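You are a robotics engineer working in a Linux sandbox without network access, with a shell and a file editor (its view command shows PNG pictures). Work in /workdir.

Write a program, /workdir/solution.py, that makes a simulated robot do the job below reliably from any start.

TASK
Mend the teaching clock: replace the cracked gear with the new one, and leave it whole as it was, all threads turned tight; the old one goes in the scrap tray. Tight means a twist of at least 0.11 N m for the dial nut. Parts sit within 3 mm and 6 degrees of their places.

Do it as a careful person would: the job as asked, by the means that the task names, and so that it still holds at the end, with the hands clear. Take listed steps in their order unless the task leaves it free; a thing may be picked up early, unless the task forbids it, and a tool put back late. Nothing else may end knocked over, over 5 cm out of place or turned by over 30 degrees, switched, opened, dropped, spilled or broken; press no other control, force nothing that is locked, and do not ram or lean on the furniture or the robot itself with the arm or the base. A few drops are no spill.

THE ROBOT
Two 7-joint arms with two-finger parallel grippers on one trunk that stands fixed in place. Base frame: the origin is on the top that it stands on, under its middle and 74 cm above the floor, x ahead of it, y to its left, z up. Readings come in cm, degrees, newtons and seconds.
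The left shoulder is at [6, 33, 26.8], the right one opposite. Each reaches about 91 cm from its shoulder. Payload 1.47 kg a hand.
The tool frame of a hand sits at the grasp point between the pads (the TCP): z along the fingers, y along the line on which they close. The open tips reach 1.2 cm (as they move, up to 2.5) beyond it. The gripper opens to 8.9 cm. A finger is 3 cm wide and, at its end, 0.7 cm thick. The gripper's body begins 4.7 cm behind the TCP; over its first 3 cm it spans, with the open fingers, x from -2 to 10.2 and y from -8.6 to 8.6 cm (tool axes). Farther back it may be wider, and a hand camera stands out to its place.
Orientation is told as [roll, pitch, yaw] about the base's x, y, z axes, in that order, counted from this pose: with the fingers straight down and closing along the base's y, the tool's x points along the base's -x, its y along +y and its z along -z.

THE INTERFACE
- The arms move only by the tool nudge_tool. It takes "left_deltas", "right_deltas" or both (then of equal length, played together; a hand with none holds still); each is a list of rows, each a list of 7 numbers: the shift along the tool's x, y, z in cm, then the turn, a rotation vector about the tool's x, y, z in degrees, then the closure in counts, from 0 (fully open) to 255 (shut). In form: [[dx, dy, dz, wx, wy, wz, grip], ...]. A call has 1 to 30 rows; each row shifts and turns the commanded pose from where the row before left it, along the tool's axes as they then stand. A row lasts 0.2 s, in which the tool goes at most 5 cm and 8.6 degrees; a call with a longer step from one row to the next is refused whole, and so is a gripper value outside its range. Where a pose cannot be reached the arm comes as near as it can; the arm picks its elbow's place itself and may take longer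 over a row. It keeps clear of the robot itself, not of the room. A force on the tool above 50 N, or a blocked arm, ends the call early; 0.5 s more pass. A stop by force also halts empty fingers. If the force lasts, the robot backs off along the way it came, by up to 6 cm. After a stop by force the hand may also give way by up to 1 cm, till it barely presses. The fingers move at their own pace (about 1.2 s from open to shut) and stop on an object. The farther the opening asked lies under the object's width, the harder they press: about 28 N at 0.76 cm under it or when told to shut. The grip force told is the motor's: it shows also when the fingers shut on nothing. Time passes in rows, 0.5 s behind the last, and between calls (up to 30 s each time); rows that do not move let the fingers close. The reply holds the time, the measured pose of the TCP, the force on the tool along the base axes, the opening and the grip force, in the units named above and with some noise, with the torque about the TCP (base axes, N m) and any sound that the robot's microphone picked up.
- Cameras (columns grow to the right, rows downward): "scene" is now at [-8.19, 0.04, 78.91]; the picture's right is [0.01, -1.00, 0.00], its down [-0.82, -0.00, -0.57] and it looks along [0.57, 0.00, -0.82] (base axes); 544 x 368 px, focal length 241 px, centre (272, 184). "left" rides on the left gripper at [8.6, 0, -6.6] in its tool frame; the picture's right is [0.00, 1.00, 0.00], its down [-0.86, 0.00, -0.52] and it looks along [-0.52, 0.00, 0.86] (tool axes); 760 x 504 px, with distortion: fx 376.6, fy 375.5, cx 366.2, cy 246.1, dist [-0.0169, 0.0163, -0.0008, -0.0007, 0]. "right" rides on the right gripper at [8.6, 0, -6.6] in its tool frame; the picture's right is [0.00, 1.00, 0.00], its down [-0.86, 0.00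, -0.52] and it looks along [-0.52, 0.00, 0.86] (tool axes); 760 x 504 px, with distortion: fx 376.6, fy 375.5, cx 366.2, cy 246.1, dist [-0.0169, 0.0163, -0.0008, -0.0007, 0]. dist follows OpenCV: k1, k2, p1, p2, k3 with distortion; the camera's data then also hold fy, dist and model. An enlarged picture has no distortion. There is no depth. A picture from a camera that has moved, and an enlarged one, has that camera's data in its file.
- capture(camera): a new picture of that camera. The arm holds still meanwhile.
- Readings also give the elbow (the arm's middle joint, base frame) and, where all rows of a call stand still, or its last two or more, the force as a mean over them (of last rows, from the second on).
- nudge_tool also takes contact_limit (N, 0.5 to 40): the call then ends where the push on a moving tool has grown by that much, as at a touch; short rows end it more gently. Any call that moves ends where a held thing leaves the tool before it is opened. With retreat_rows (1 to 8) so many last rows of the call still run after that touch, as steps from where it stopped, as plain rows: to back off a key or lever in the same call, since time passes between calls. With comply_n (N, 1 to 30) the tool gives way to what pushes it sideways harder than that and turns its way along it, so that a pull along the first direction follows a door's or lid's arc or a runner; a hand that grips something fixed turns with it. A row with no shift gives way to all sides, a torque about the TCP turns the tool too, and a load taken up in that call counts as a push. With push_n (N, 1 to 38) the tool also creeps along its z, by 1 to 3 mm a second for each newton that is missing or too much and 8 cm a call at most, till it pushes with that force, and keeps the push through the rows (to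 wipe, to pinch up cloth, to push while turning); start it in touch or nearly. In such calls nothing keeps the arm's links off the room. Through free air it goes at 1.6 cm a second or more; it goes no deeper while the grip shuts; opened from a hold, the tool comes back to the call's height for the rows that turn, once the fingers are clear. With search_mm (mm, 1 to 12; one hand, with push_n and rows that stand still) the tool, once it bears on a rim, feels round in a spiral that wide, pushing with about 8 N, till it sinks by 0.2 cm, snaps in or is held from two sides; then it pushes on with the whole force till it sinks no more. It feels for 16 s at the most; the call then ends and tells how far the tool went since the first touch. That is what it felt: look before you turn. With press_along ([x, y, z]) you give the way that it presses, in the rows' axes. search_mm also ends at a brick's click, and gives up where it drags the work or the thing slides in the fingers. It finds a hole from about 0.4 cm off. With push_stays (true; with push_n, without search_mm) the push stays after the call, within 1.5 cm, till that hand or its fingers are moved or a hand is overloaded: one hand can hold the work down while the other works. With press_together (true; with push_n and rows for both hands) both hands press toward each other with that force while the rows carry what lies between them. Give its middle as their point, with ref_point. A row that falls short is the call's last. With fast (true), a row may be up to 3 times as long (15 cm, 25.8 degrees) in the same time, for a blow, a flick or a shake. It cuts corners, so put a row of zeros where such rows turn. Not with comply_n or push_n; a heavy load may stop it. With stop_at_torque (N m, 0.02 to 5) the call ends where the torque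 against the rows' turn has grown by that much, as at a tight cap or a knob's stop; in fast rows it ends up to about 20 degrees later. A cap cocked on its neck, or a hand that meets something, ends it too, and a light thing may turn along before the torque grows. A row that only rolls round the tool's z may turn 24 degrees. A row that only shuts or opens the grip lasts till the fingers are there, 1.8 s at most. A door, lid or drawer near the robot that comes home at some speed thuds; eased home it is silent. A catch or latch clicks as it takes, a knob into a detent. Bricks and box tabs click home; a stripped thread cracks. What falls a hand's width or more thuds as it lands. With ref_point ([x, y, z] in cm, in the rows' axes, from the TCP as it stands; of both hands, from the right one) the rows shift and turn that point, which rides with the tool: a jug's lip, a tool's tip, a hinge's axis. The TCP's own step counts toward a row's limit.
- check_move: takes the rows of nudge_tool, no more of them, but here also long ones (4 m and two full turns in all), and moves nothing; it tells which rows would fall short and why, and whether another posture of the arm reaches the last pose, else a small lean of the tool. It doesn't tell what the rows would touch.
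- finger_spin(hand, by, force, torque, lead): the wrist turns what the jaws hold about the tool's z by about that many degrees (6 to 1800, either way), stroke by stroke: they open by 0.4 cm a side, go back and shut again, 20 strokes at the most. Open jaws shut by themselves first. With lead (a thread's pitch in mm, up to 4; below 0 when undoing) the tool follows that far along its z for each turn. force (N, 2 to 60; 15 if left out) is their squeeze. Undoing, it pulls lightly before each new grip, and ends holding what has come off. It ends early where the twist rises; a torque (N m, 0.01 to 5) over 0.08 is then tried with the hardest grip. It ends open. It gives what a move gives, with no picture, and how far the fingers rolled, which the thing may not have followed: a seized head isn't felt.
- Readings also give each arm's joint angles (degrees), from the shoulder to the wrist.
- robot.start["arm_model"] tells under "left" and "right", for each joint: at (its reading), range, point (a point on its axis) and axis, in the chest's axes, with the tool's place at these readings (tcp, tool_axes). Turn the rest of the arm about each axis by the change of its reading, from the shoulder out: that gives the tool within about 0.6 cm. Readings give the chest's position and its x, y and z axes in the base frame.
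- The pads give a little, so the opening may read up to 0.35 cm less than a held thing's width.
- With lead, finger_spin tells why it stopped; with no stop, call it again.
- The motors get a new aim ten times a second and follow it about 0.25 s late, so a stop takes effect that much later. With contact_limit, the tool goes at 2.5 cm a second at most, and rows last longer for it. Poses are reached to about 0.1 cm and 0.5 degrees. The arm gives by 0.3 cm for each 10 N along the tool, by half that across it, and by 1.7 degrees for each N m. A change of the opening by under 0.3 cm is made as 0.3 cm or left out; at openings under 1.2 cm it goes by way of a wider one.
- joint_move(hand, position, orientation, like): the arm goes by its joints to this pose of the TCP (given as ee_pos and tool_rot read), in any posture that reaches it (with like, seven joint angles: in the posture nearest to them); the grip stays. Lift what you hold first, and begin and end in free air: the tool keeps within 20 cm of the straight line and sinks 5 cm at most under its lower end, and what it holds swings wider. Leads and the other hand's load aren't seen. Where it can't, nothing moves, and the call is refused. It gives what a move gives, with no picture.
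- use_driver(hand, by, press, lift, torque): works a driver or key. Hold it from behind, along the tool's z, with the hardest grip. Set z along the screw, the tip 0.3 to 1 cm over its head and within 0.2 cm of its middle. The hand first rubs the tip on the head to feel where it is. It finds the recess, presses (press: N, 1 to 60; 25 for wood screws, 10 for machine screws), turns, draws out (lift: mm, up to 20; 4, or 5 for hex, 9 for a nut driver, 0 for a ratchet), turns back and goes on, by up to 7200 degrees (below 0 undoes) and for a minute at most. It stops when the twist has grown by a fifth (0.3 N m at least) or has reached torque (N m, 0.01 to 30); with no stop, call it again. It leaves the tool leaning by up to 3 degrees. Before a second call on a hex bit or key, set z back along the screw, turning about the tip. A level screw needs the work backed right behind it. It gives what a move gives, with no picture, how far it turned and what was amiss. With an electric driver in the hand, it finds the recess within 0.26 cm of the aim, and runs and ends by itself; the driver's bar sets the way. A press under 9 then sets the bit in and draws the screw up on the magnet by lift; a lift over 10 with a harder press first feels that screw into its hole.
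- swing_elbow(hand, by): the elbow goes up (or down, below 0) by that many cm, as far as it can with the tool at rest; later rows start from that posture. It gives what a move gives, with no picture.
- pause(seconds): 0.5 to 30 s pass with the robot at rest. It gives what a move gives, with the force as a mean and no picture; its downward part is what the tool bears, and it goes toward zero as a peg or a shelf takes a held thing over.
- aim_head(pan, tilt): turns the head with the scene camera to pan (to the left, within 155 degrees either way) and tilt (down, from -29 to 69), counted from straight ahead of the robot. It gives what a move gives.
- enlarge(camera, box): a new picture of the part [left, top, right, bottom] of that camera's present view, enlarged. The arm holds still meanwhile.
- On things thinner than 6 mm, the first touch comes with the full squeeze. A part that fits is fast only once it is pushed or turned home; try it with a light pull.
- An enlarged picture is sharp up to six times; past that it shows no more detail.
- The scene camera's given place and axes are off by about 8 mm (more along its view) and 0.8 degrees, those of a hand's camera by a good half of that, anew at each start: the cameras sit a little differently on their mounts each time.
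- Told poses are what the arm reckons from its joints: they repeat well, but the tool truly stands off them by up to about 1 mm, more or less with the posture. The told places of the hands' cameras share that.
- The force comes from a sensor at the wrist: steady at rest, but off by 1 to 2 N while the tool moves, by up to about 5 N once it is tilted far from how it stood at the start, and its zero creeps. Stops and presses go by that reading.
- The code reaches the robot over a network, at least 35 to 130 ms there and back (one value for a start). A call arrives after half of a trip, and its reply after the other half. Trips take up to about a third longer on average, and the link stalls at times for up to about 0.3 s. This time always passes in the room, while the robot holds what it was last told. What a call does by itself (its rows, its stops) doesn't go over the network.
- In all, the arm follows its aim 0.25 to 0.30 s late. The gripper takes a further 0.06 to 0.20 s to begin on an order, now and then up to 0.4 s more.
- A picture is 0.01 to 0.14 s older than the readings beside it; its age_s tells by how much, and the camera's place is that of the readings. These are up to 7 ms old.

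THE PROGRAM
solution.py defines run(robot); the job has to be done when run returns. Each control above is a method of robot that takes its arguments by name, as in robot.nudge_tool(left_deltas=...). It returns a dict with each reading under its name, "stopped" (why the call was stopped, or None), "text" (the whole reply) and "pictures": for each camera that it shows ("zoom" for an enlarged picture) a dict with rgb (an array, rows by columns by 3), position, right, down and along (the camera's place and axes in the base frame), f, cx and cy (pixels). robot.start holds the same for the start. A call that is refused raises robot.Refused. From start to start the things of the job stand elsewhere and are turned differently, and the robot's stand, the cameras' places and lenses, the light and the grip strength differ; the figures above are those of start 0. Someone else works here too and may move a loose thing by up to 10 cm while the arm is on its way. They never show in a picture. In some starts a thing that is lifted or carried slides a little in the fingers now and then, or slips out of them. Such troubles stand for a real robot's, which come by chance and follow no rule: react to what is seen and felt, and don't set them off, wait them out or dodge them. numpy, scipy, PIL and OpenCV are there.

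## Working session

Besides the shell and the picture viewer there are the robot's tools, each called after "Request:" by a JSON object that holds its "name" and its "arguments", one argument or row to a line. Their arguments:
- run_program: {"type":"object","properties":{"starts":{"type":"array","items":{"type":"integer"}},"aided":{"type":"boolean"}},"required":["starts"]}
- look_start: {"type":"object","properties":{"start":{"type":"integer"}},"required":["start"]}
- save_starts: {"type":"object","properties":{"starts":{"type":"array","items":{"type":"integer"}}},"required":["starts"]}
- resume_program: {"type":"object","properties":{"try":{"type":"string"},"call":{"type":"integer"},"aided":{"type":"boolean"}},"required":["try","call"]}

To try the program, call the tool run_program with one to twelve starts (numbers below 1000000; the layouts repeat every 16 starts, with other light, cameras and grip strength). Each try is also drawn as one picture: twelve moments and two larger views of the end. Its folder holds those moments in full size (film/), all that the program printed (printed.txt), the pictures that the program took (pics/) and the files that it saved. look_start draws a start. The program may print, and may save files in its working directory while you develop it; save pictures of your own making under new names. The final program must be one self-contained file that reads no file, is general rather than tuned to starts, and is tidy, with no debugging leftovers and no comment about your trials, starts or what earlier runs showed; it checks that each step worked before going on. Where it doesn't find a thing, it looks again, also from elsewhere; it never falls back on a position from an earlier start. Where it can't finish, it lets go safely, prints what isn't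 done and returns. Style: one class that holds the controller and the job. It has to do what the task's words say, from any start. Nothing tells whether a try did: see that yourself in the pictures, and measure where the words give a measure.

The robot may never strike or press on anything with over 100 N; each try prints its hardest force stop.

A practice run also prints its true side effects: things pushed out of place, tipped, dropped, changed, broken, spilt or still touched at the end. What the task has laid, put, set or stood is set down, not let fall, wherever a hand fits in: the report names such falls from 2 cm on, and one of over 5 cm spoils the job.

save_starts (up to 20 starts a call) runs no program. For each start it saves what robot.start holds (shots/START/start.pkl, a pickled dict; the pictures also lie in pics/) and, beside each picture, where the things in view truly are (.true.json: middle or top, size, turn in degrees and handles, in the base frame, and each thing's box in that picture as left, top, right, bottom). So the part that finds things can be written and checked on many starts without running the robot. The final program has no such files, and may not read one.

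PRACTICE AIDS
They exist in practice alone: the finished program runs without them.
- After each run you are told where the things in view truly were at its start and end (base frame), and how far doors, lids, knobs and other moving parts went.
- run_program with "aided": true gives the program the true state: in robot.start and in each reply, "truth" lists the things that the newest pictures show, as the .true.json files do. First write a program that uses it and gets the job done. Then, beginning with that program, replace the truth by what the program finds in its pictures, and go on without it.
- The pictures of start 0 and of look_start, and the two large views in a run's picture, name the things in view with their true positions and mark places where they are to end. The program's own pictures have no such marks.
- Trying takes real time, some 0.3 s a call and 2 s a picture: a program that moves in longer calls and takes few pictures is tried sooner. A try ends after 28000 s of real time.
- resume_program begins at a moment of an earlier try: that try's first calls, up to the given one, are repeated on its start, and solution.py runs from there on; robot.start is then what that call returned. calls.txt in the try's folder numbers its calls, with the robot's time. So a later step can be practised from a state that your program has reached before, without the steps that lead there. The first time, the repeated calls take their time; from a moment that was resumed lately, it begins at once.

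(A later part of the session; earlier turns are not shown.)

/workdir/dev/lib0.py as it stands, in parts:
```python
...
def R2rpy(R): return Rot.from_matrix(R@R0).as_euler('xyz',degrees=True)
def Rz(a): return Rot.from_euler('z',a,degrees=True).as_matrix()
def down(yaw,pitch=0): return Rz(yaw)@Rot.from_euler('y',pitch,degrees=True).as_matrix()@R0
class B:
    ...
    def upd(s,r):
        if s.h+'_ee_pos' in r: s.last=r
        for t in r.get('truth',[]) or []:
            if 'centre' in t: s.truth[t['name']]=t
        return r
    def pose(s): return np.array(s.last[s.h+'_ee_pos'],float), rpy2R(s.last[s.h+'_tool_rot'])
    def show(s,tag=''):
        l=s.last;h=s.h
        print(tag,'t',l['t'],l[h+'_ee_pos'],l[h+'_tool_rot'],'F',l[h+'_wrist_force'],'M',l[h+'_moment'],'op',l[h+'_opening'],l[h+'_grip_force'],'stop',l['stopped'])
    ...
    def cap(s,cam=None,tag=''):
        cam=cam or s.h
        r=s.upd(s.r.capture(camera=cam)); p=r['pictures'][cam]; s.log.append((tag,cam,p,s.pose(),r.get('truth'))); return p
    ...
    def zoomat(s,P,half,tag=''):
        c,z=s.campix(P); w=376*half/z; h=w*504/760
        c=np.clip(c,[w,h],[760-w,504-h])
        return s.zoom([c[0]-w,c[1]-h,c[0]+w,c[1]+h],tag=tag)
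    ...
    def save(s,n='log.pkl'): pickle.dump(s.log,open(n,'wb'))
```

Request:
{"name": "run_program", "arguments": {
  "starts": [2],
  "aided": true
}}

```text
start 2: the program ran to its end; ended at 68 s after 73 calls; force stops 0; side effects: none; picture: runs/006_start2/film.png
truly, at the start (base frame, cm): teaching clock dial middle [51.1, -21.6, 4.5], turned -1.0 degrees; new gear middle [69.5, -28.9, 1.9], turned -1.0 degrees; hour hand middle [52.5, -21.7, 4.9], turned -1.0 degrees; minute hand middle [51.2, -17.6, 6.3], turned 89.0 degrees; dial nut middle [51.1, -21.6, 7.8], turned -1.0 degrees; cracked gear middle [51.0, -25.8, 3.9], turned -1.0 degrees; scrap tray top [27.2, -13.3, 1.2], turned -1.0 degrees; leaflet middle [34.2, 11.7, 13.3], turned -8.0 degrees; clock lesson board middle [51.1, -21.6, 0.9], turned -1.0 degrees; scrap tray middle [27.2, -13.3, 1.9], turned -1.0 degrees
truly, at the end (base frame, cm): teaching clock dial middle [51.1, -21.6, 4.5], turned -1.0 degrees; new gear middle [69.5, -28.9, 1.9], turned -1.0 degrees; hour hand middle [52.5, -21.7, 4.9], turned -1.0 degrees; minute hand middle [51.2, -17.6, 6.3], turned 89.0 degrees; dial nut middle [51.1, -21.6, 7.8], turned -1.0 degrees; cracked gear middle [51.0, -25.8, 3.9], turned -1.0 degrees; scrap tray top [27.2, -13.3, 1.2], turned -1.0 degrees; clock lesson board middle [51.1, -21.6, 0.9], turned -1.0 degrees; leaflet middle [34.2, 11.7, 13.3], turned -8.0 degrees; scrap tray middle [27.2, -13.3, 1.9], turned -1.0 degrees
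 0.1 stop None
pre t 41.3 [67.15, -20.66, 3.9] [0.1, 0.0, -0.2] F [-0.7, -0.2, 0.0] M [0.03, -0.1, -0.01] op 3.29 0.1 stop None
touch 160 t 43.7 [67.19, -20.63, 3.34] [0.1, 0.0, -0.2] F [-0.2, -0.1, 0.0] M [0.01, -0.04, 0.0] op 3.29 0.0 stop stopped in row 9 (right hand): the force on the tool changed by as much as was asked; the commanded pose now lies on the row's line, as far along as the tool got
  pause t 44.7 [67.19, -20.64, 3.34] [0.1, 0.0, -0.2] F [-0.4, -0.1, 0.1] M [0.01, -0.06, 0.0] op 3.29 0.1 stop None
  up2 t 45.5 [67.08, -20.6, 5.31] [0.1, 0.0, -0.2] F [-0.4, 0.2, 0.0] M [-0.02, -0.05, -0.01] op 3.29 0.0 stop None
pre t 48.6 [67.08, -20.58, 3.89] [-0.2, 0.1, 0.1] F [-0.7, -0.1, 0.0] M [0.02, -0.09, 0.0] op 2.28 0.1 stop None
touch 190 t 51.0 [67.12, -20.6, 3.39] [-0.2, 0.1, 0.2] F [-1.1, -0.1, 1.4] M [0.04, -0.1, 0.01] op 2.28 0.0 stop stopped in row 9 (right hand): the force on the tool changed by as much as was asked; the commanded pose now lies on the row's line, as far along as the tool got
  pause t 52.0 [67.12, -20.6, 3.39] [-0.2, 0.0, 0.2] F [-0.4, -0.1, 0.1] M [0.02, -0.07, 0.01] op 2.28 0.1 stop None
  up2 t 53.0 [67.1, -20.59, 5.32] [-0.2, 0.1, 0.2] F [-0.3, -0.3, -0.1] M [0.03, -0.04, -0.01] op 2.28 0.1 stop None
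pre t 56.2 [67.19, -20.59, 4.02] [-0.2, 0.0, 0.1] F [-0.1, 0.0, -0.1] M [0.0, -0.02, 0.0] op 1.2 0.1 stop None
touch 220 t 58.7 [67.18, -20.56, 3.37] [-0.2, 0.1, 0.2] F [-0.4, -0.1, 0.0] M [0.01, -0.04, 0.0] op 1.2 0.1 stop stopped in row 9 (right hand): the force on the tool changed by as much as was asked; the commanded pose now lies on the row's line, as far along as the tool got
  pause t 59.7 [67.18, -20.56, 3.37] [-0.2, 0.1, 0.2] F [-0.5, 0.0, -0.3] M [0.0, -0.06, 0.0] op 1.2 0.0 stop None
  up2 t 60.5 [67.11, -20.53, 5.32] [-0.2, 0.1, 0.2] F [-0.4, 0.2, -0.4] M [-0.02, -0.06, 0.0] op 1.2 0.1 stop None
pre t 63.7 [67.05, -20.57, 3.88] [0.2, -0.1, -0.2] F [0.3, -0.5, -0.3] M [0.05, 0.02, 0.0] op 0.0 22.5 stop None
touch 255 t 66.6 [67.2, -20.6, 3.3] [0.2, -0.1, -0.2] F [-0.2, -0.1, 0.3] M [0.0, -0.04, 0.0] op 0.0 23.1 stop stopped in row 12 (right hand): the force on the tool changed by as much as was asked; the commanded pose now lies on the row's line, as far along as the tool got
  pause t 67.6 [67.06, -20.57, 3.28] [0.2, -0.1, -0.2] F [-0.2, 0.0, -0.1] M [-0.01, -0.04, 0.0] op 0.0 22.7 stop None
  up2 t 68.4 [67.05, -20.59, 5.25] [0.2, -0.1, -0.2] F [-0.5, -0.4, -0.2] M [0.05, -0.08, -0.01] op 0.0 23.3 stop None
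```

```bash
cd /workdir; head -c 7000 runs/006_start2/printed.txt | cut -c1-400; ls runs/006_start2 runs/006_start2/pics | grep -v json
cat > dev/mont.py <<'E'
import sys
from PIL import Image, ImageDraw
import os
def mont(fs,out,cols=3,scale=1.0):
    ims=[Image.open(f).convert('RGB') for f in fs]
    w=int(max(i.width for i in ims)*scale);h=int(max(i.height for i in ims)*scale)
    W=Image.new('RGB',(w*min(cols,len(ims)),h*((len(ims)+cols-1)//cols)))
    for k,i in enumerate(ims):
        i=i.resize((int(i.width*scale),int(i.height*scale)),Image.LANCZOS)
        ImageDraw.Draw(i).text((3,3),os.path.basename(fs[k]),fill=(255,0,255))
        W.paste(i,(w*(k%cols),h*(k//cols)))
    W.save(out)
if __name__=='__main__':
    mont(sys.argv[4:],sys.argv[1],int(sys.argv[2]),float(sys.argv[3]))
E
python3 dev/mont.py pics/a.png 2 1 $(ls runs/006_start2/pics/*zoom.png | head -6)
```

```text
dict_keys(['stopped', 'text', 't', 'left_ee_pos', 'left_tool_rot', 'left_wrist_force', 'left_moment', 'left_opening', 'left_grip_force', 'left_joint angles', 'left_elbow', 'right_ee_pos', 'right_tool_rot', 'right_wrist_force', 'right_moment', 'right_opening', 'right_grip_force', 'right_joint angles', 'right_elbow', 'chest position', 'chest axes', 'head pan, tilt', 'truth', 'pictures', 'arm_model']
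[{'name': 'teaching clock dial', 'centre': [51.1, -21.6, 4.5], 'size': [23.2, 23.2, 7.4], 'yaw': -1.0, 'tilt': 0, 'foot_top_z': [0.8, 8.3]}, {'name': 'new gear', 'centre': [69.5, -28.9, 1.9], 'size': [6.2, 6.2, 2.1], 'yaw': -1.0, 'tilt': 0, 'foot_top_z': [0.8, 2.9]}, {'name': 'hour hand', 'centre': [52.5, -21.7, 4.9], 'size': [9.5, 6.7, 2.1], 'yaw': -1.0, 'tilt': 0, 'foot_top_z': [3.8, 5.9]}, {'na
t: 2.0
left_ee_pos: [46.24, 2.33, 36.52]
left_tool_rot: [0.0, 0.0, 0.0]
left_wrist_force: [0.1, 0.1, 0.2]
left_moment: [-0.01, 0.01, 0.0]
left_opening: 8.88
left_grip_force: 0.1
left_joint angles: [24.5, 6.3, 13.9, 87.1, -1.5, 86.8, -141.6]
left_elbow: [12.99, 28.39, 55.41]
right_ee_pos: [51.17, -21.65, 25.02]
right_tool_rot: [0.1, 0.2, -0.1]
right_wrist_force: [-0.3, 0.1, -0.1]
right_moment: [-0.04, -0.06, -0.01]
right_opening: 8.88
right_grip_force: 0.1
right_joint angles: [-80.6, -30.4, 81.1, 113.1, 31.3, 74.7, 170.1]
right_elbow: [8.78, -18.2, 52.51]
right joints allow a turn about the tool's z of: [20.0, -360.0]
chest position: [0.01, -0.0, 26.79]
chest axes: [[1.0, 0.0, 0.0], [0.0, 1.0, 0.0], [0.0, 0.0, 1.0]]
head pan, tilt: [-12.2, 55.4]
dict_keys(['stopped', 'text', 't', 'left_ee_pos', 'left_tool_rot', 'left_wrist_force', 'left_moment', 'left_opening', 'left_grip_force', 'left_joint angles', 'left_elbow', 'right_ee_pos', 'right_tool_rot', 'right_wrist_force', 'right_moment', 'right_opening', 'right_grip_force', 'right_joint angles', 'right_elbow', "right joints allow a turn about the tool's z of", 'chest position', 'chest axes', 
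[ 49.906 -21.6    15.175] every row is in reach
view t 3.6 [49.87, -21.63, 15.11] [0.1, 0.1, 0.0] F [-0.4, 0.0, 0.0] M [-0.01, -0.06, 0.01] op 8.88 0.0 stop None
[-84.3, -39.7, 89.1, 124.3, 45.0, 64.9, 161.6]
[ 54.268 -21.6    14.719] every row is in reach
view t 5.2 [54.32, -21.54, 14.74] [-0.6, 25.9, -0.1] F [-0.3, -0.4, 0.2] M [0.08, -0.06, -0.01] op 8.88 0.0 stop None
[-125.0, -50.5, 114.4, 84.5, 39.6, 100.1, 165.5]
[ 47.546 -25.154  13.853] every row is in reach
view t 8.0 [47.51, -25.21, 13.83] [-0.1, -24.0, 44.5] F [0.0, -0.4, -0.1] M [0.03, -0.01, -0.04] op 8.88 0.1 stop None
[-56.0, -21.1, 62.8, 147.4, 60.9, 37.8, 95.4]
[ 47.546 -18.046  13.853] right hand would fall short: row 1 (row 1: the arm would meet the robot's body; short by 2.1 cm and 25.0 degrees; another posture of the arm reaches the last pose)
view t 10.7 [47.51, -20.01, 13.83] [0.2, -24.0, -19.0] F [-0.5, 0.2, -0.2] M [-0.06, -0.08, -0.03] op 8.88 0.1 stop None
[-60.6, -63.5, 82.7, 143.3, 70.1, 49.2, 175.6]
[ 42.888 -21.6    13.698] every row is in reach
view t 12.4 [43.13, -21.61, 13.76] [0.3, -33.1, -1.0] F [-0.2, 0.0, -0.3] M [-0.04, -0.06, -0.04] op 8.88 0.0 stop None
[-43.3, -59.0, 78.5, 159.4, 87.3, 35.2, 147.0]
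gear t 17.6 [69.35, -29.01, 9.82] [0.0, 0.0, 0.0] F [-0.7, 0.0, 0.0] M [-0.02, -0.1, 0.0] op 8.88 0.1 stop None
gear t 19.2 [64.44, -28.76, 10.28] [0.1, -24.2, 0.2] F [-0.8, 0.5, -0.3] M [-0.08, -0.1, -0.06] op 8.88 0.0 stop None
pre t 24.1 [67.14, -20.63, 3.88] [0.2, 0.2, -0.2] F [-0.4, -0.2, -0.1] M [0.02, -0.07, -0.01] op 8.88 0.2 stop None
touch 0 t 28.7 [67.06, -20.58, 2.08] [0.2, 0.1, -0.2] F [0.0, 0.2, 0.4] M [-0.02, -0.04, 0.01] op 8.88 0.1 stop stopped in row 20 (right hand): the force on the tool changed by as much as was asked; the commanded pose now lies on the row's line, as far along as the tool got
t: 28.7
left_ee_pos: [46.24, 2.34, 36.51]
left_tool_rot: [0.0, 0.0, 0.0]
left_wrist_force: [0.3, -0.1, 0.2]
left_moment: [0.02, 0.04, 0.0]
left_opening: 8.88
left_grip_force: 0.0
left_joint angles: [24.5, 6.3, 13.9, 87.1, -1.5, 86.8, -141.6]
left_elbow: [12.99, 28.39, 55.41]
right_ee_pos: [67.06, -20.58, 2.08]
right_tool_rot: [0.2, 0.1, -0.2]
right_wrist_force: [0.0, 0.2, 0.4]
right_moment: [-0.02, -0.04, 0.01]
right_opening: 8.88
right_grip_force: 0.1
right_joint angles: [-127.9, -64.7, 119.7, 84.2, 59.3, 66.4, 161.5]
right_elbow: [26.6, -14.01, 36.9]
right joints allow a turn about the tool's z of: [10.0, -360.0]
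chest position: [0.01, -0.0, 26.79]
chest axes: [[1.0, 0.0, 0.0], [0.0, 1.0, 0.0], [0.0, 0.0, 1.0]]
head pan, tilt: [-12.2, 55.4]
stopped in row 20 (right hand): the force on the tool changed by as much as was asked; the commanded pose now lies on the row's line, as far along as the tool got
  pause t 29.7 [67.06, -20.58, 2.09] [0.2, 0.1, -0.2] F [-0.5, 0.2, 0.1] M [-0.03, -0.08, 0.01] op 8.88 0.1 stop None
  up2 t 30.5 [67.02, -20.57, 4.07] [0.3, 0.1, -0.2] F [-0.4, -0.1, -0.1] M [0.02, -0.04, -0.01] op 8.88 0.1 stop None
pre t 33.3 [67.11, -20.63, 3.92] [0.2, 0.3, 0.3] F [-0.2, -0.1, 0.0] M [0.01, -0.02, 0.0] op 5.4 0.0 stop None
touch 100 t 36.3 [67.16, -20.6, 3.08] [0.2, 0.2, 0.3] F [-0.3, 0.0, 0.4] M [-0.01, -0.02, 0.0] op 5.4 0.1 stop stopped in row 12 (right hand): the force on the tool changed by as much as was asked; the commanded pose now lies on the row's line, as far along as the tool got
  pause t 37.3 [67.16, -20.59, 3.08] [0.2, 0.2, 0.3] F [-0.2, 0.0, 0.2] M [0.0, -0.02, 0.0] op 5.4 0.0 stop None
  up2 t 38.1 [67.03, -20.55, 5.02] [0.1, 0.0, 0.3] F [-0.4, 0.0, 0.0] M [0.01, -0.06, -0.01] op 5.4 0.1 stop None
pre t 41.3 [67.15, -20.66, 3.9] [0.1, 0.0, -0.2] F [-0.7, -0.2, 0.0] M [0.03, -0.1, -0.01] op 3.29 0.1 stop None
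touch 160 t 43.7 [67.19, -20.63, 3.34] [0.1, 0.0, -0.2] F [-0.2, -0.1, 0.0] M [0.01, -0.04, 0.0] op 3.29 0.0 stop stopped in row 9 (right hand): the force on the tool changed by as much as was asked; the commanded pose now lies on the row's line, as far along as the tool got
  pause t 44.7 [67.19, -20.64, 3.34] [0.1, 0.0, -0.2] F [-0.4, -0.1, 0.1] M [0.01, -0.06, 0.0] op 3.29 0.1 stop None
  up2 t 45.5 [67.
runs/006_start2:
calls.txt
film
film.png
log.pkl
pics
printed.txt
solution.py

runs/006_start2/pics:
000_left.png
000_right.png
000_scene.png
002_right.png
005_right.png
006_zoom.png
010_right.png
011_zoom.png
014_right.png
015_zoom.png
019_right.png
020_zoom.png
023_right.png
024_zoom.png
029_right.png
030_zoom.png
032_right.png
033_zoom.png
043_right.png
051_right.png
059_right.png
067_right.png
075_right.png
084_right.png
```

View /workdir/pics/a.png

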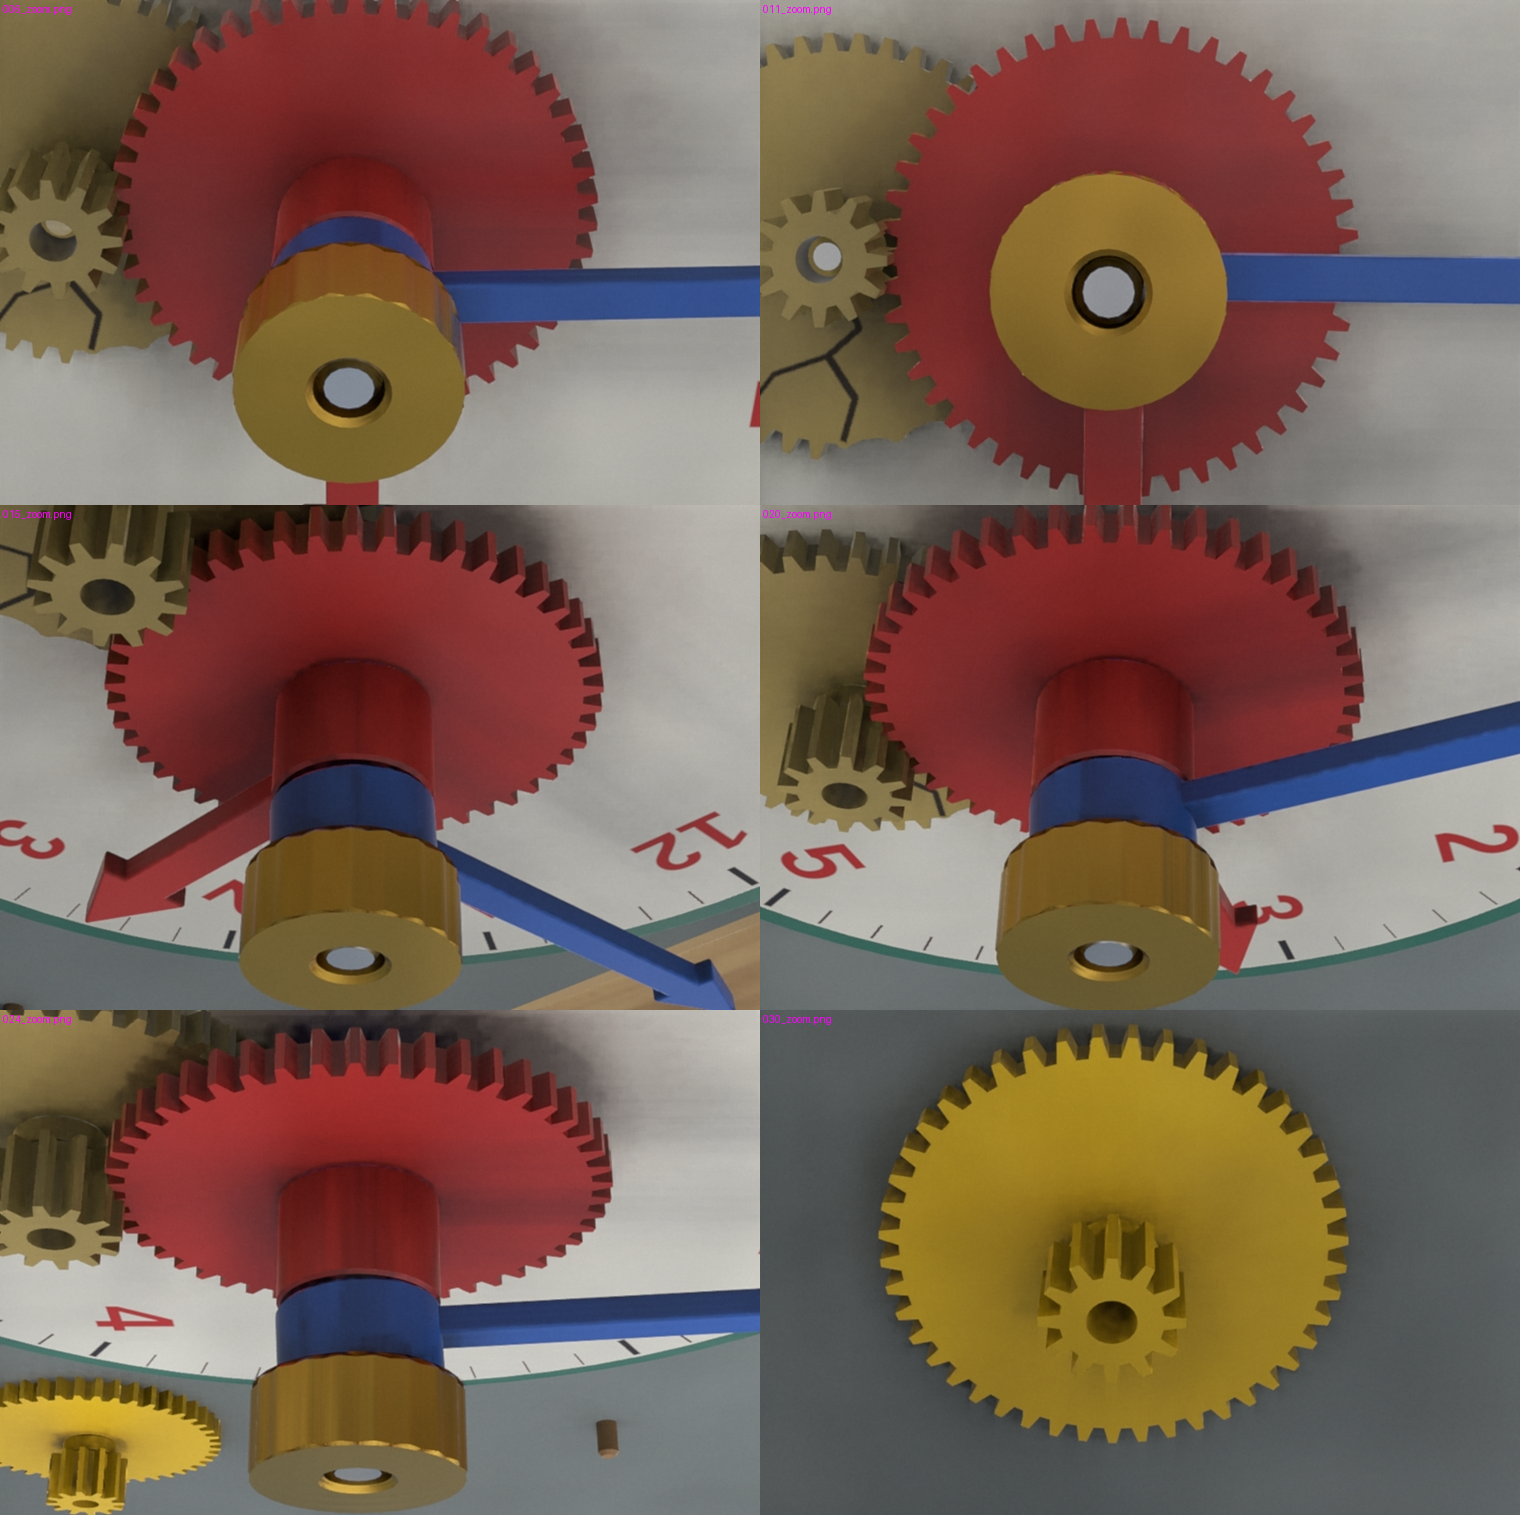

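```bash
cd /workdir; p=runs/006_start2/pics; python3 dev/mont.py pics/a.png 3 0.9 $p/002_right.png $p/005_right.png $p/023_right.png $p/029_right.png $p/033_zoom.png $p/043_right.png $p/059_right.png $p/067_right.png $p/084_right.png; cat $p/030_zoom.json; cat $p/029_right.json
```

```text
{"position": [60.69, -28.96, 16.39], "right": [-0.0015, 1.0, -0.0017], "down": [0.8557, 0.0021, 0.5175], "along": [0.5175, -0.0007, -0.8557], "f": 1286.4, "cx": 373.4, "cy": 254.0, "age_s": 0.079}{"position": [60.69, -28.98, 16.4], "right": [-0.0014, 1.0, -0.0017], "down": [0.8557, 0.002, 0.5174], "along": [0.5174, -0.0008, -0.8557], "f": 376.6, "cx": 366.2, "cy": 246.1, "fy": 375.5, "dist": [-0.0169, 0.0163, -0.0008, -0.0007, 0], "model": "radial", "age_s": 0.086}
```

View /workdir/pics/a.png

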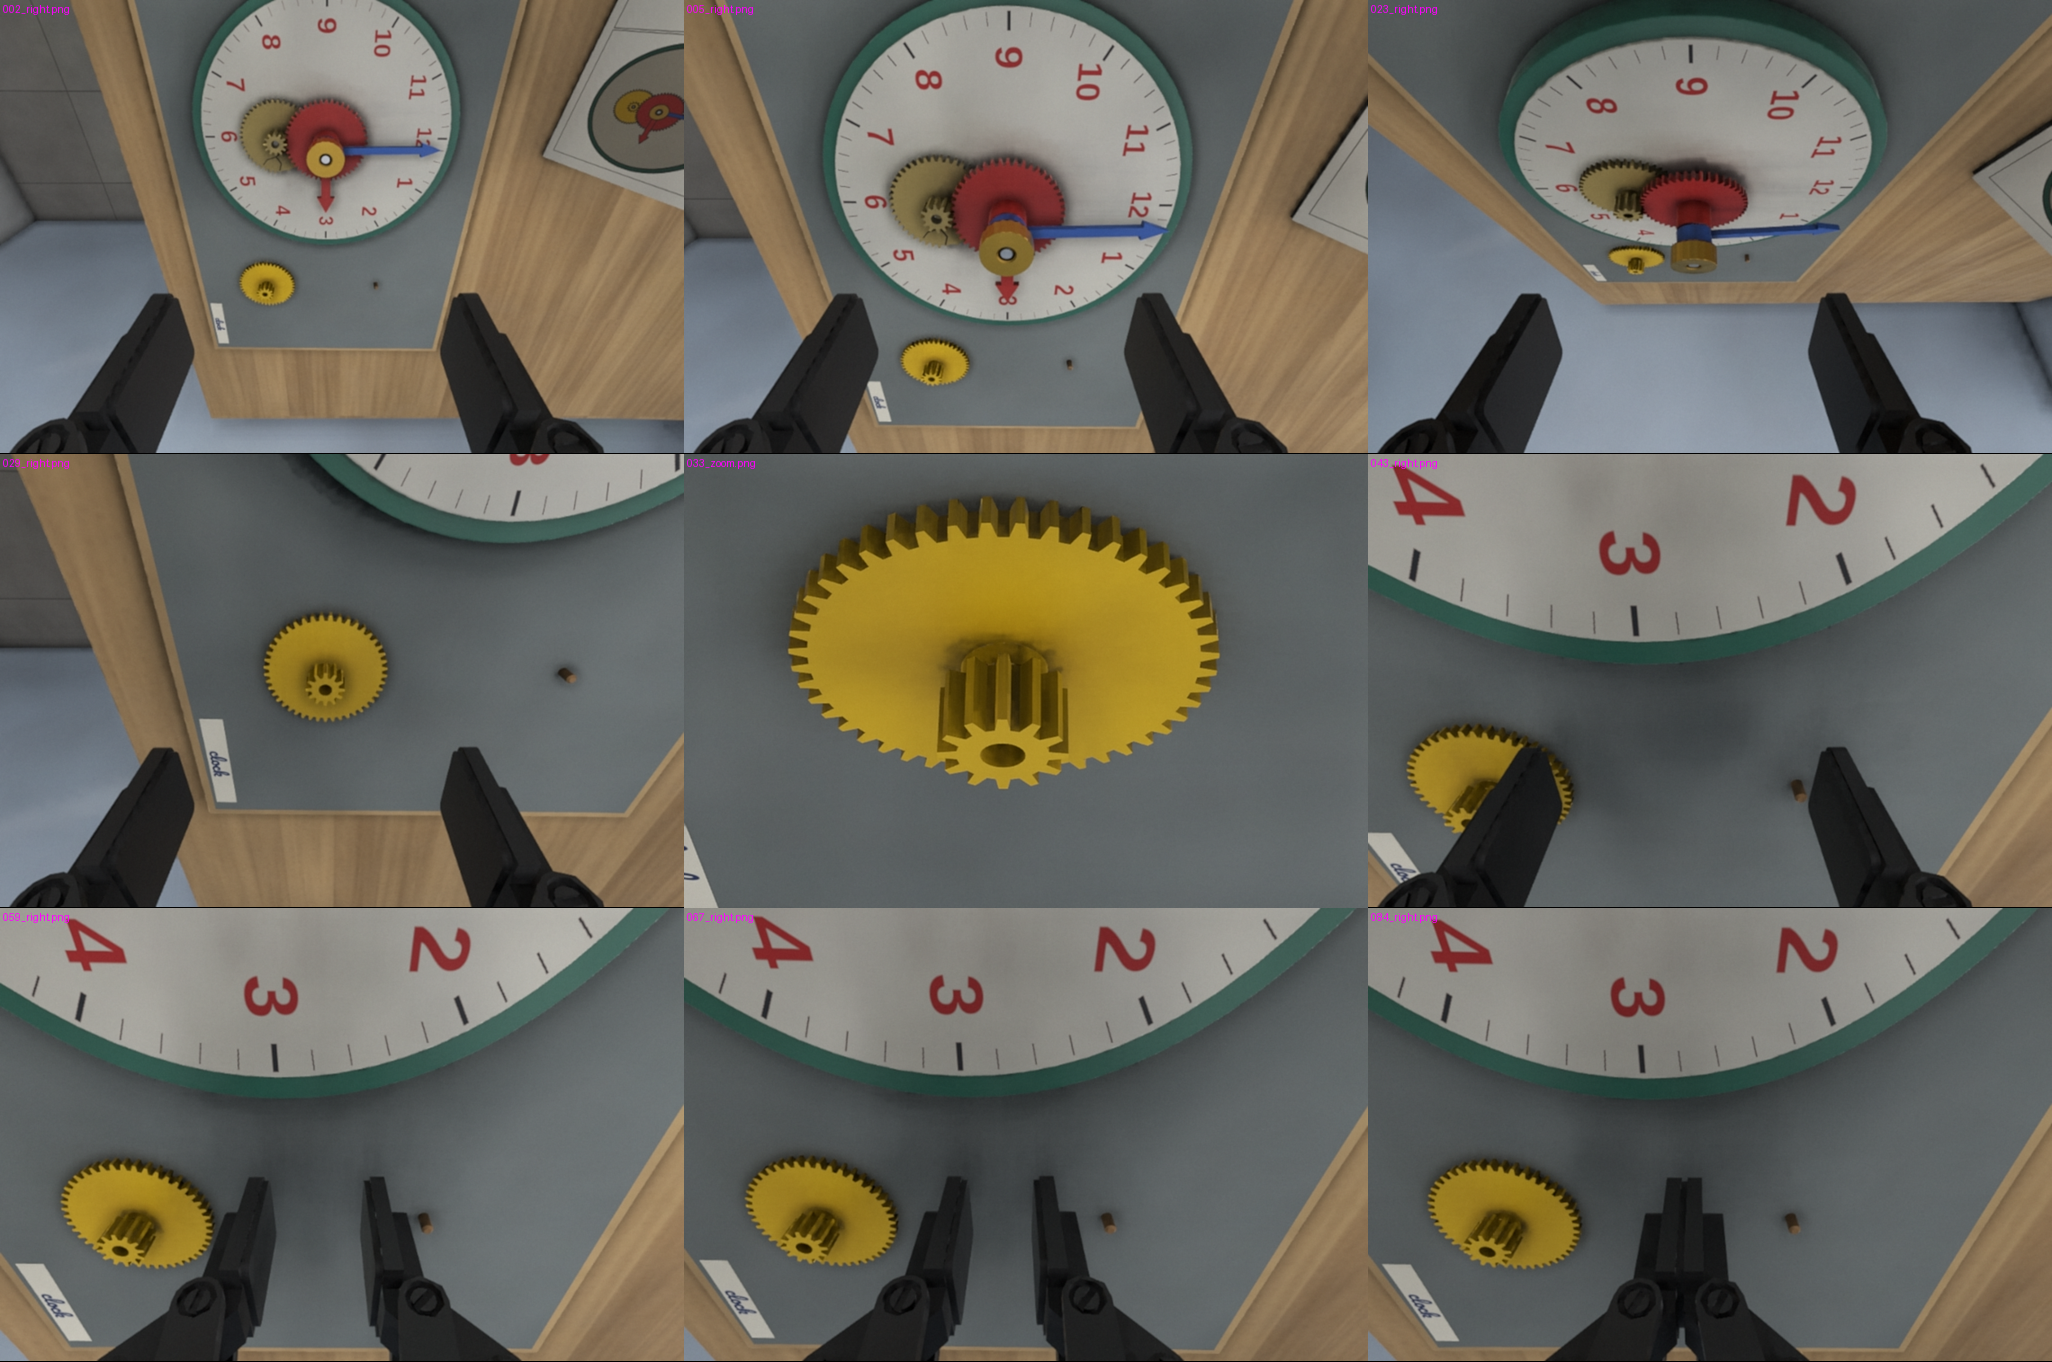

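View /workdir/runs/006_start2/film.png

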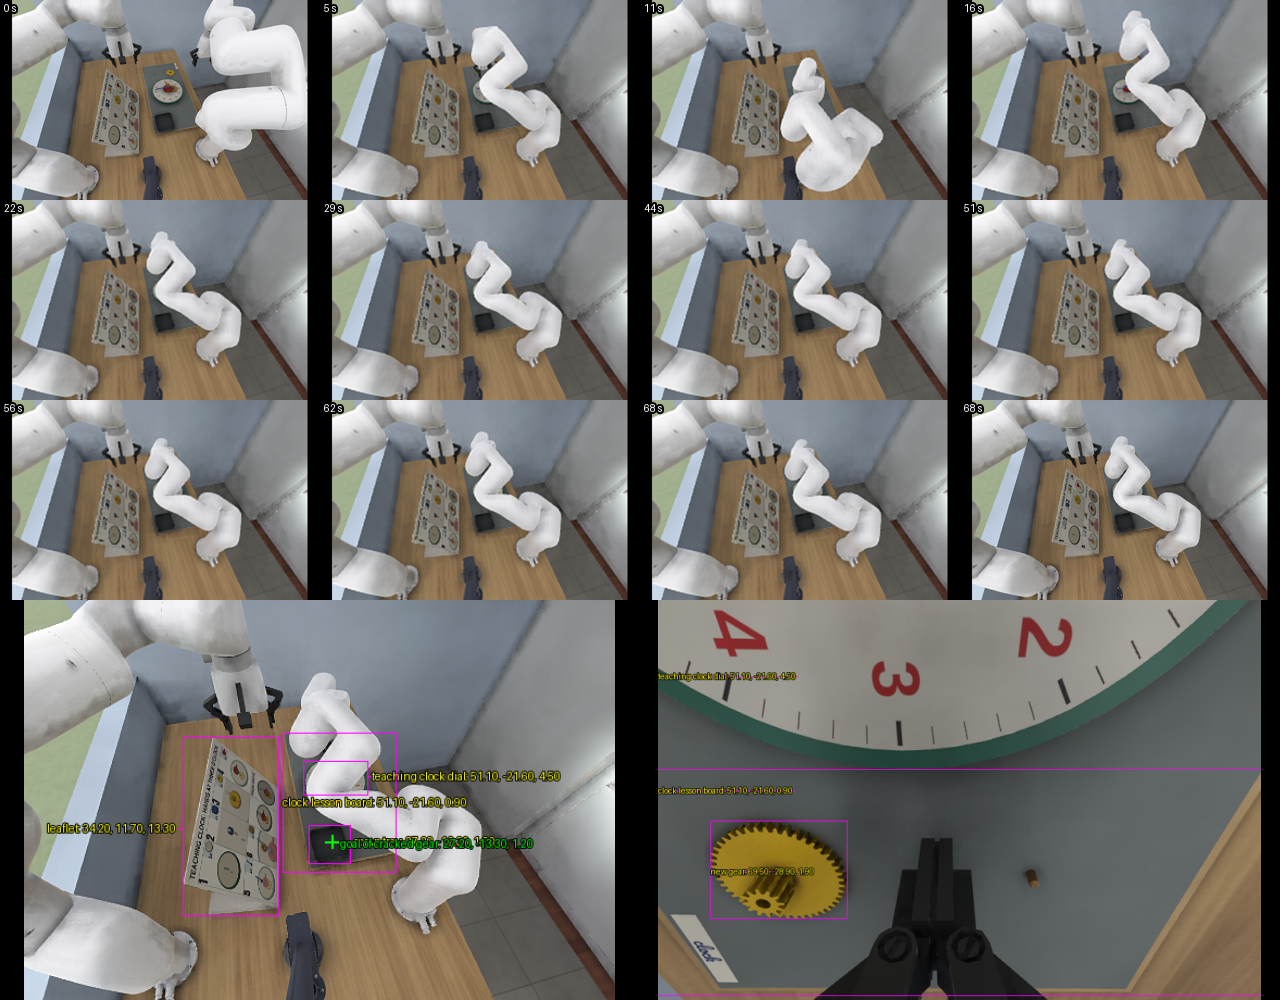

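```bash
cd /workdir/dev; cat > kin.py <<'E'
class Kin:
    def __init__(s,m,chest):
        s.at=np.array(m['at']); s.rng=np.array(m['range']); s.pt=np.array(m['point'])+chest; s.ax=np.array(m['axis']); s.ax/=np.linalg.norm(s.ax,axis=1)[:,None]
        s.tcp=np.array(m['tcp'])+chest; s.R=np.array(m['tool_axes']).T
    def fk(s,q):
        R=np.eye(3);t=np.zeros(3);P=[];A=[]
        for i in range(7):
            p=R@s.pt[i]+t;a=R@s.ax[i];P.append(p);A.append(a)
            Q=Rot.from_rotvec(a*np.radians(q[i]-s.at[i])).as_matrix()
            R=Q@R;t=Q@(t-p)+p
        return R@s.tcp+t,R@s.R,np.array(P),np.array(A)
    def ik(s,p,R):
        best=None
        for q1 in (-60,0,60):
          for q7 in (-100,0,100):
            q=np.array([q1,10,0,90,0,80,q7],float);free=[0,1,3,4,5,6]
            for it in range(60):
                x,Rx,P,A=s.fk(q)
                e=np.r_[p-x,20*Rot.from_matrix(R@Rx.T).as_rotvec()]
                if np.linalg.norm(e)<.01:break
                J=np.vstack([np.cross(A,x-P).T,20*A.T])[:,free]
                d=np.degrees(np.linalg.solve(J.T@J+np.eye(6)*1,J.T@e))
                q[free]+=d*min(1,25/np.abs(d).max()); q=np.clip(q,s.rng[:,0]+2,s.rng[:,1]-2)
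            c=np.linalg.norm(e)*100+abs(q[4])+abs(q[6])*.1
            if best is None or c<best[0]: best=(c,q.copy(),np.linalg.norm(e))
        return best[1],best[2]
E
cat > e2.py <<'E'
TIP=2.55
def run(robot):
    b=B(robot,'right'); k=Kin(robot.start['arm_model']['right'],np.array(robot.start['chest position']))
    d=b.truth['teaching clock dial']; c=np.array(d['centre'])*[1,1,0]; th=d['yaw']
    W=lambda x,y,z: c+Rz(th)@np.array([x,y,z])
    cam=lambda a: down(th+a+180)   # camera toward board angle a
    cnt=lambda w: int(np.interp(w,[0,1.2,2.28,3.29,5.4,8.88],[255,220,190,160,100,0]))
    def go(p,R=None,**kw):
        b.go(p,R,**kw)
    def fine(p,R):
        b.go(p,R); b.go(p,R)
    def snap(tag,half=5):
        p,R=b.pose(); b.cap(tag=tag); b.zoomat(p+R@[0,0,2.2],half,tag=tag)
    def st(tag):
        b.show(tag); print('     q',b.last['right_joint angles'],b.last['right_elbow'])
    def tr():
        for n in ('dial nut','minute hand','hour hand','cracked gear','new gear'):
            t=b.truth[n]; print('     ',n,t['centre'],t['yaw'],t['tilt'],t['foot_top_z'])
    p,R=b.pose(); b.go([p[0],p[1],36])
    q,e=k.ik(W(0,0,30),cam(0)); print(q,e)
    r=b.upd(robot.joint_move(hand='right',position=W(0,0,30).tolist(),orientation=R2rpy(cam(0)).tolist(),like=q.tolist())); print(r['text']); st('jm')
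    b.grip=cnt(4.2)
    fine(W(0,0,13),cam(0)); st('above'); snap('above')
    fine(W(0,0,7.4+TIP),cam(0)); st('at nut'); snap('at nut')
    for i in range(4):
        r=b.upd(robot.finger_spin(hand='right',by=-1800,force=20,lead=-1.25)); st('spin'); print(r['text'].split('head pan')[1]); snap('spin'); tr()
        if b.last['right_grip_force']>5: break
    b.save()
E
cat lib0.py kin.py e2.py > ../solution.py
```

```text
(no output)
```

Request:
{"name": "run_program", "arguments": {
  "starts": [2],
  "aided": true
}}

```text
start 2: the program ran to its end; ended at 203 s after 19 calls; force stops 0; side effects: clock nut is still touched; picture: runs/007_start2/film.png
truly, at the start (base frame, cm): teaching clock dial middle [51.1, -21.6, 4.5], turned -1.0 degrees; new gear middle [69.5, -28.9, 1.9], turned -1.0 degrees; hour hand middle [52.5, -21.7, 4.9], turned -1.0 degrees; minute hand middle [51.2, -17.6, 6.3], turned 89.0 degrees; dial nut middle [51.1, -21.6, 7.8], turned -1.0 degrees; cracked gear middle [51.0, -25.8, 3.9], turned -1.0 degrees; scrap tray top [27.2, -13.3, 1.2], turned -1.0 degrees; leaflet middle [34.2, 11.7, 13.3], turned -8.0 degrees; clock lesson board middle [51.1, -21.6, 0.9], turned -1.0 degrees; scrap tray middle [27.2, -13.3, 1.9], turned -1.0 degrees
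truly, at the end (base frame, cm): teaching clock dial middle [51.1, -21.6, 4.5], turned -1.0 degrees; new gear middle [69.5, -28.9, 1.9], turned -1.0 degrees; hour hand middle [52.5, -21.7, 4.9], turned -1.0 degrees; minute hand middle [51.2, -17.6, 6.2], turned 89.0 degrees; dial nut middle [51.1, -21.7, 9.0], turned 169.0 degrees; cracked gear middle [51.0, -25.8, 3.9], turned -1.0 degrees; scrap tray top [27.2, -13.3, 1.2], turned -1.0 degrees; clock lesson board middle [51.1, -21.6, 0.9], turned -1.0 degrees; scrap tray middle [27.2, -13.3, 1.9], turned -1.0 degrees; leaflet middle [34.2, 11.7, 13.3], turned -8.0 degrees
0.1]
right_moment: [-0.01, -0.02, -0.01]
right_opening: 8.88
right_grip_force: 0.1
right_joint angles: [8.4, -2.5, 5.7, 107.9, 0.2, 74.8, 15.0]
right_elbow: [9.8, -31.91, 56.28]
chest position: [0.01, -0.0, 26.79]
chest axes: [[1.0, 0.0, 0.0], [0.0, 1.0, 0.0], [0.0, 0.0, 1.0]]
head pan, tilt: [-12.2, 55.4]
jm t 4.5 [51.15, -21.56, 29.99] [0.1, -0.1, 179.1] F [-0.1, 0.1, -0.1] M [-0.01, -0.02, -0.01] op 8.88 0.1 stop None
     q [8.4, -2.5, 5.7, 107.9, 0.2, 74.8, 15.0] [9.8, -31.91, 56.28]
above t 7.1 [51.07, -21.59, 13.02] [0.3, 0.0, 179.0] F [-0.2, -0.1, 0.3] M [0.01, -0.03, 0.0] op 4.2 0.0 stop None
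     q [8.6, 6.5, 5.8, 126.4, -1.3, 47.2, 16.3] [14.3, -31.21, 55.3]
at nut t 9.1 [51.0, -21.53, 9.97] [-0.2, 0.2, 179.0] F [-0.2, 0.0, 0.1] M [0.0, -0.05, -0.01] op 4.2 0.0 stop None
     q [14.0, 9.6, 0.3, 128.3, 0.2, 41.9, 15.1] [15.71, -30.49, 54.79]
spin t 84.0 [51.04, -21.58, 10.34] [-0.5, 0.5, -11.3] F [-0.1, 0.2, -0.1] M [-0.04, -0.02, 0.0] op 4.2 0.0 stop None
     q [-4.6, 10.2, 19.2, 127.2, -5.2, 44.0, -150.5] [16.22, -32.1, 54.81]
, tilt: [-12.2, 55.4]
fingers rolled: -891.0
strokes: 7
      dial nut [51.1, -21.6, 8.1] 170.0 0 [7.5, 8.7]
      minute hand [51.2, -17.6, 6.2] 89.0 6 [5.1, 7.2]
      hour hand [52.5, -21.7, 4.9] -1.0 0 [3.8, 5.9]
      cracked gear [51.0, -25.8, 3.9] -1.0 0 [2.8, 4.9]
      new gear [69.5, -28.9, 1.9] -1.0 0 [0.8, 2.9]
spin t 158.4 [51.04, -21.61, 10.65] [0.1, 0.1, -1.0] F [-0.6, 0.0, 0.0] M [0.0, -0.1, 0.0] op 4.2 0.0 stop None
     q [-6.6, 9.6, 21.1, 127.7, -4.8, 43.5, -161.4] [15.9, -32.19, 54.9]
, tilt: [-12.2, 55.4]
fingers rolled: -910.0
strokes: 6
      dial nut [51.1, -21.6, 8.4] 0.0 0 [7.8, 9.0]
      minute hand [51.2, -17.6, 6.2] 89.0 6 [5.1, 7.2]
      hour hand [52.5, -21.7, 4.9] -1.0 0 [3.8, 5.9]
      cracked gear [51.0, -25.8, 3.9] -1.0 0 [2.8, 4.9]
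      new gear [69.5, -28.9, 1.9] -1.0 0 [0.8, 2.9]
spin t 203.3 [51.08, -21.62, 11.26] [-0.2, 0.4, -11.1] F [-0.5, 0.0, -0.5] M [0.0, -0.08, 0.0] op 2.81 27.2 stop it has come off its thread and is still held
     q [-5.7, 9.1, 20.2, 126.9, -4.5, 45.1, -151.4] [15.6, -32.13, 55.01]
, tilt: [-12.2, 55.4]
fingers rolled: -530.0
strokes: 4
stopped: it has come off its thread and is still held
      dial nut [51.1, -21.7, 9.0] 169.0 0 [8.4, 9.6]
      minute hand [51.2, -17.6, 6.2] 89.0 6 [5.1, 7.2]
      hour hand [52.5, -21.7, 4.9] -1.0 0 [3.8, 5.9]
      cracked gear [51.0, -25.8, 3.9] -1.0 0 [2.8, 4.9]
      new gear [69.5, -28.9, 1.9] -1.0 0 [0.8, 2.9]
```

```bash
cd /workdir; p=runs/007_start2/pics; cat runs/007_start2/calls.txt | tail -12;  python3 dev/mont.py pics/a.png 3 0.7 $(ls $p/*right.png $p/*zoom.png | sort | tail -9)
```

```text
8 9.1 s nudge_tool
9 9.1 s capture
10 9.2 s enlarge
11 84.0 s finger_spin
12 84.1 s capture
13 84.2 s enlarge
14 158.4 s finger_spin
15 158.4 s capture
16 158.5 s enlarge
17 203.3 s finger_spin
18 203.3 s capture
19 203.4 s enlarge
```

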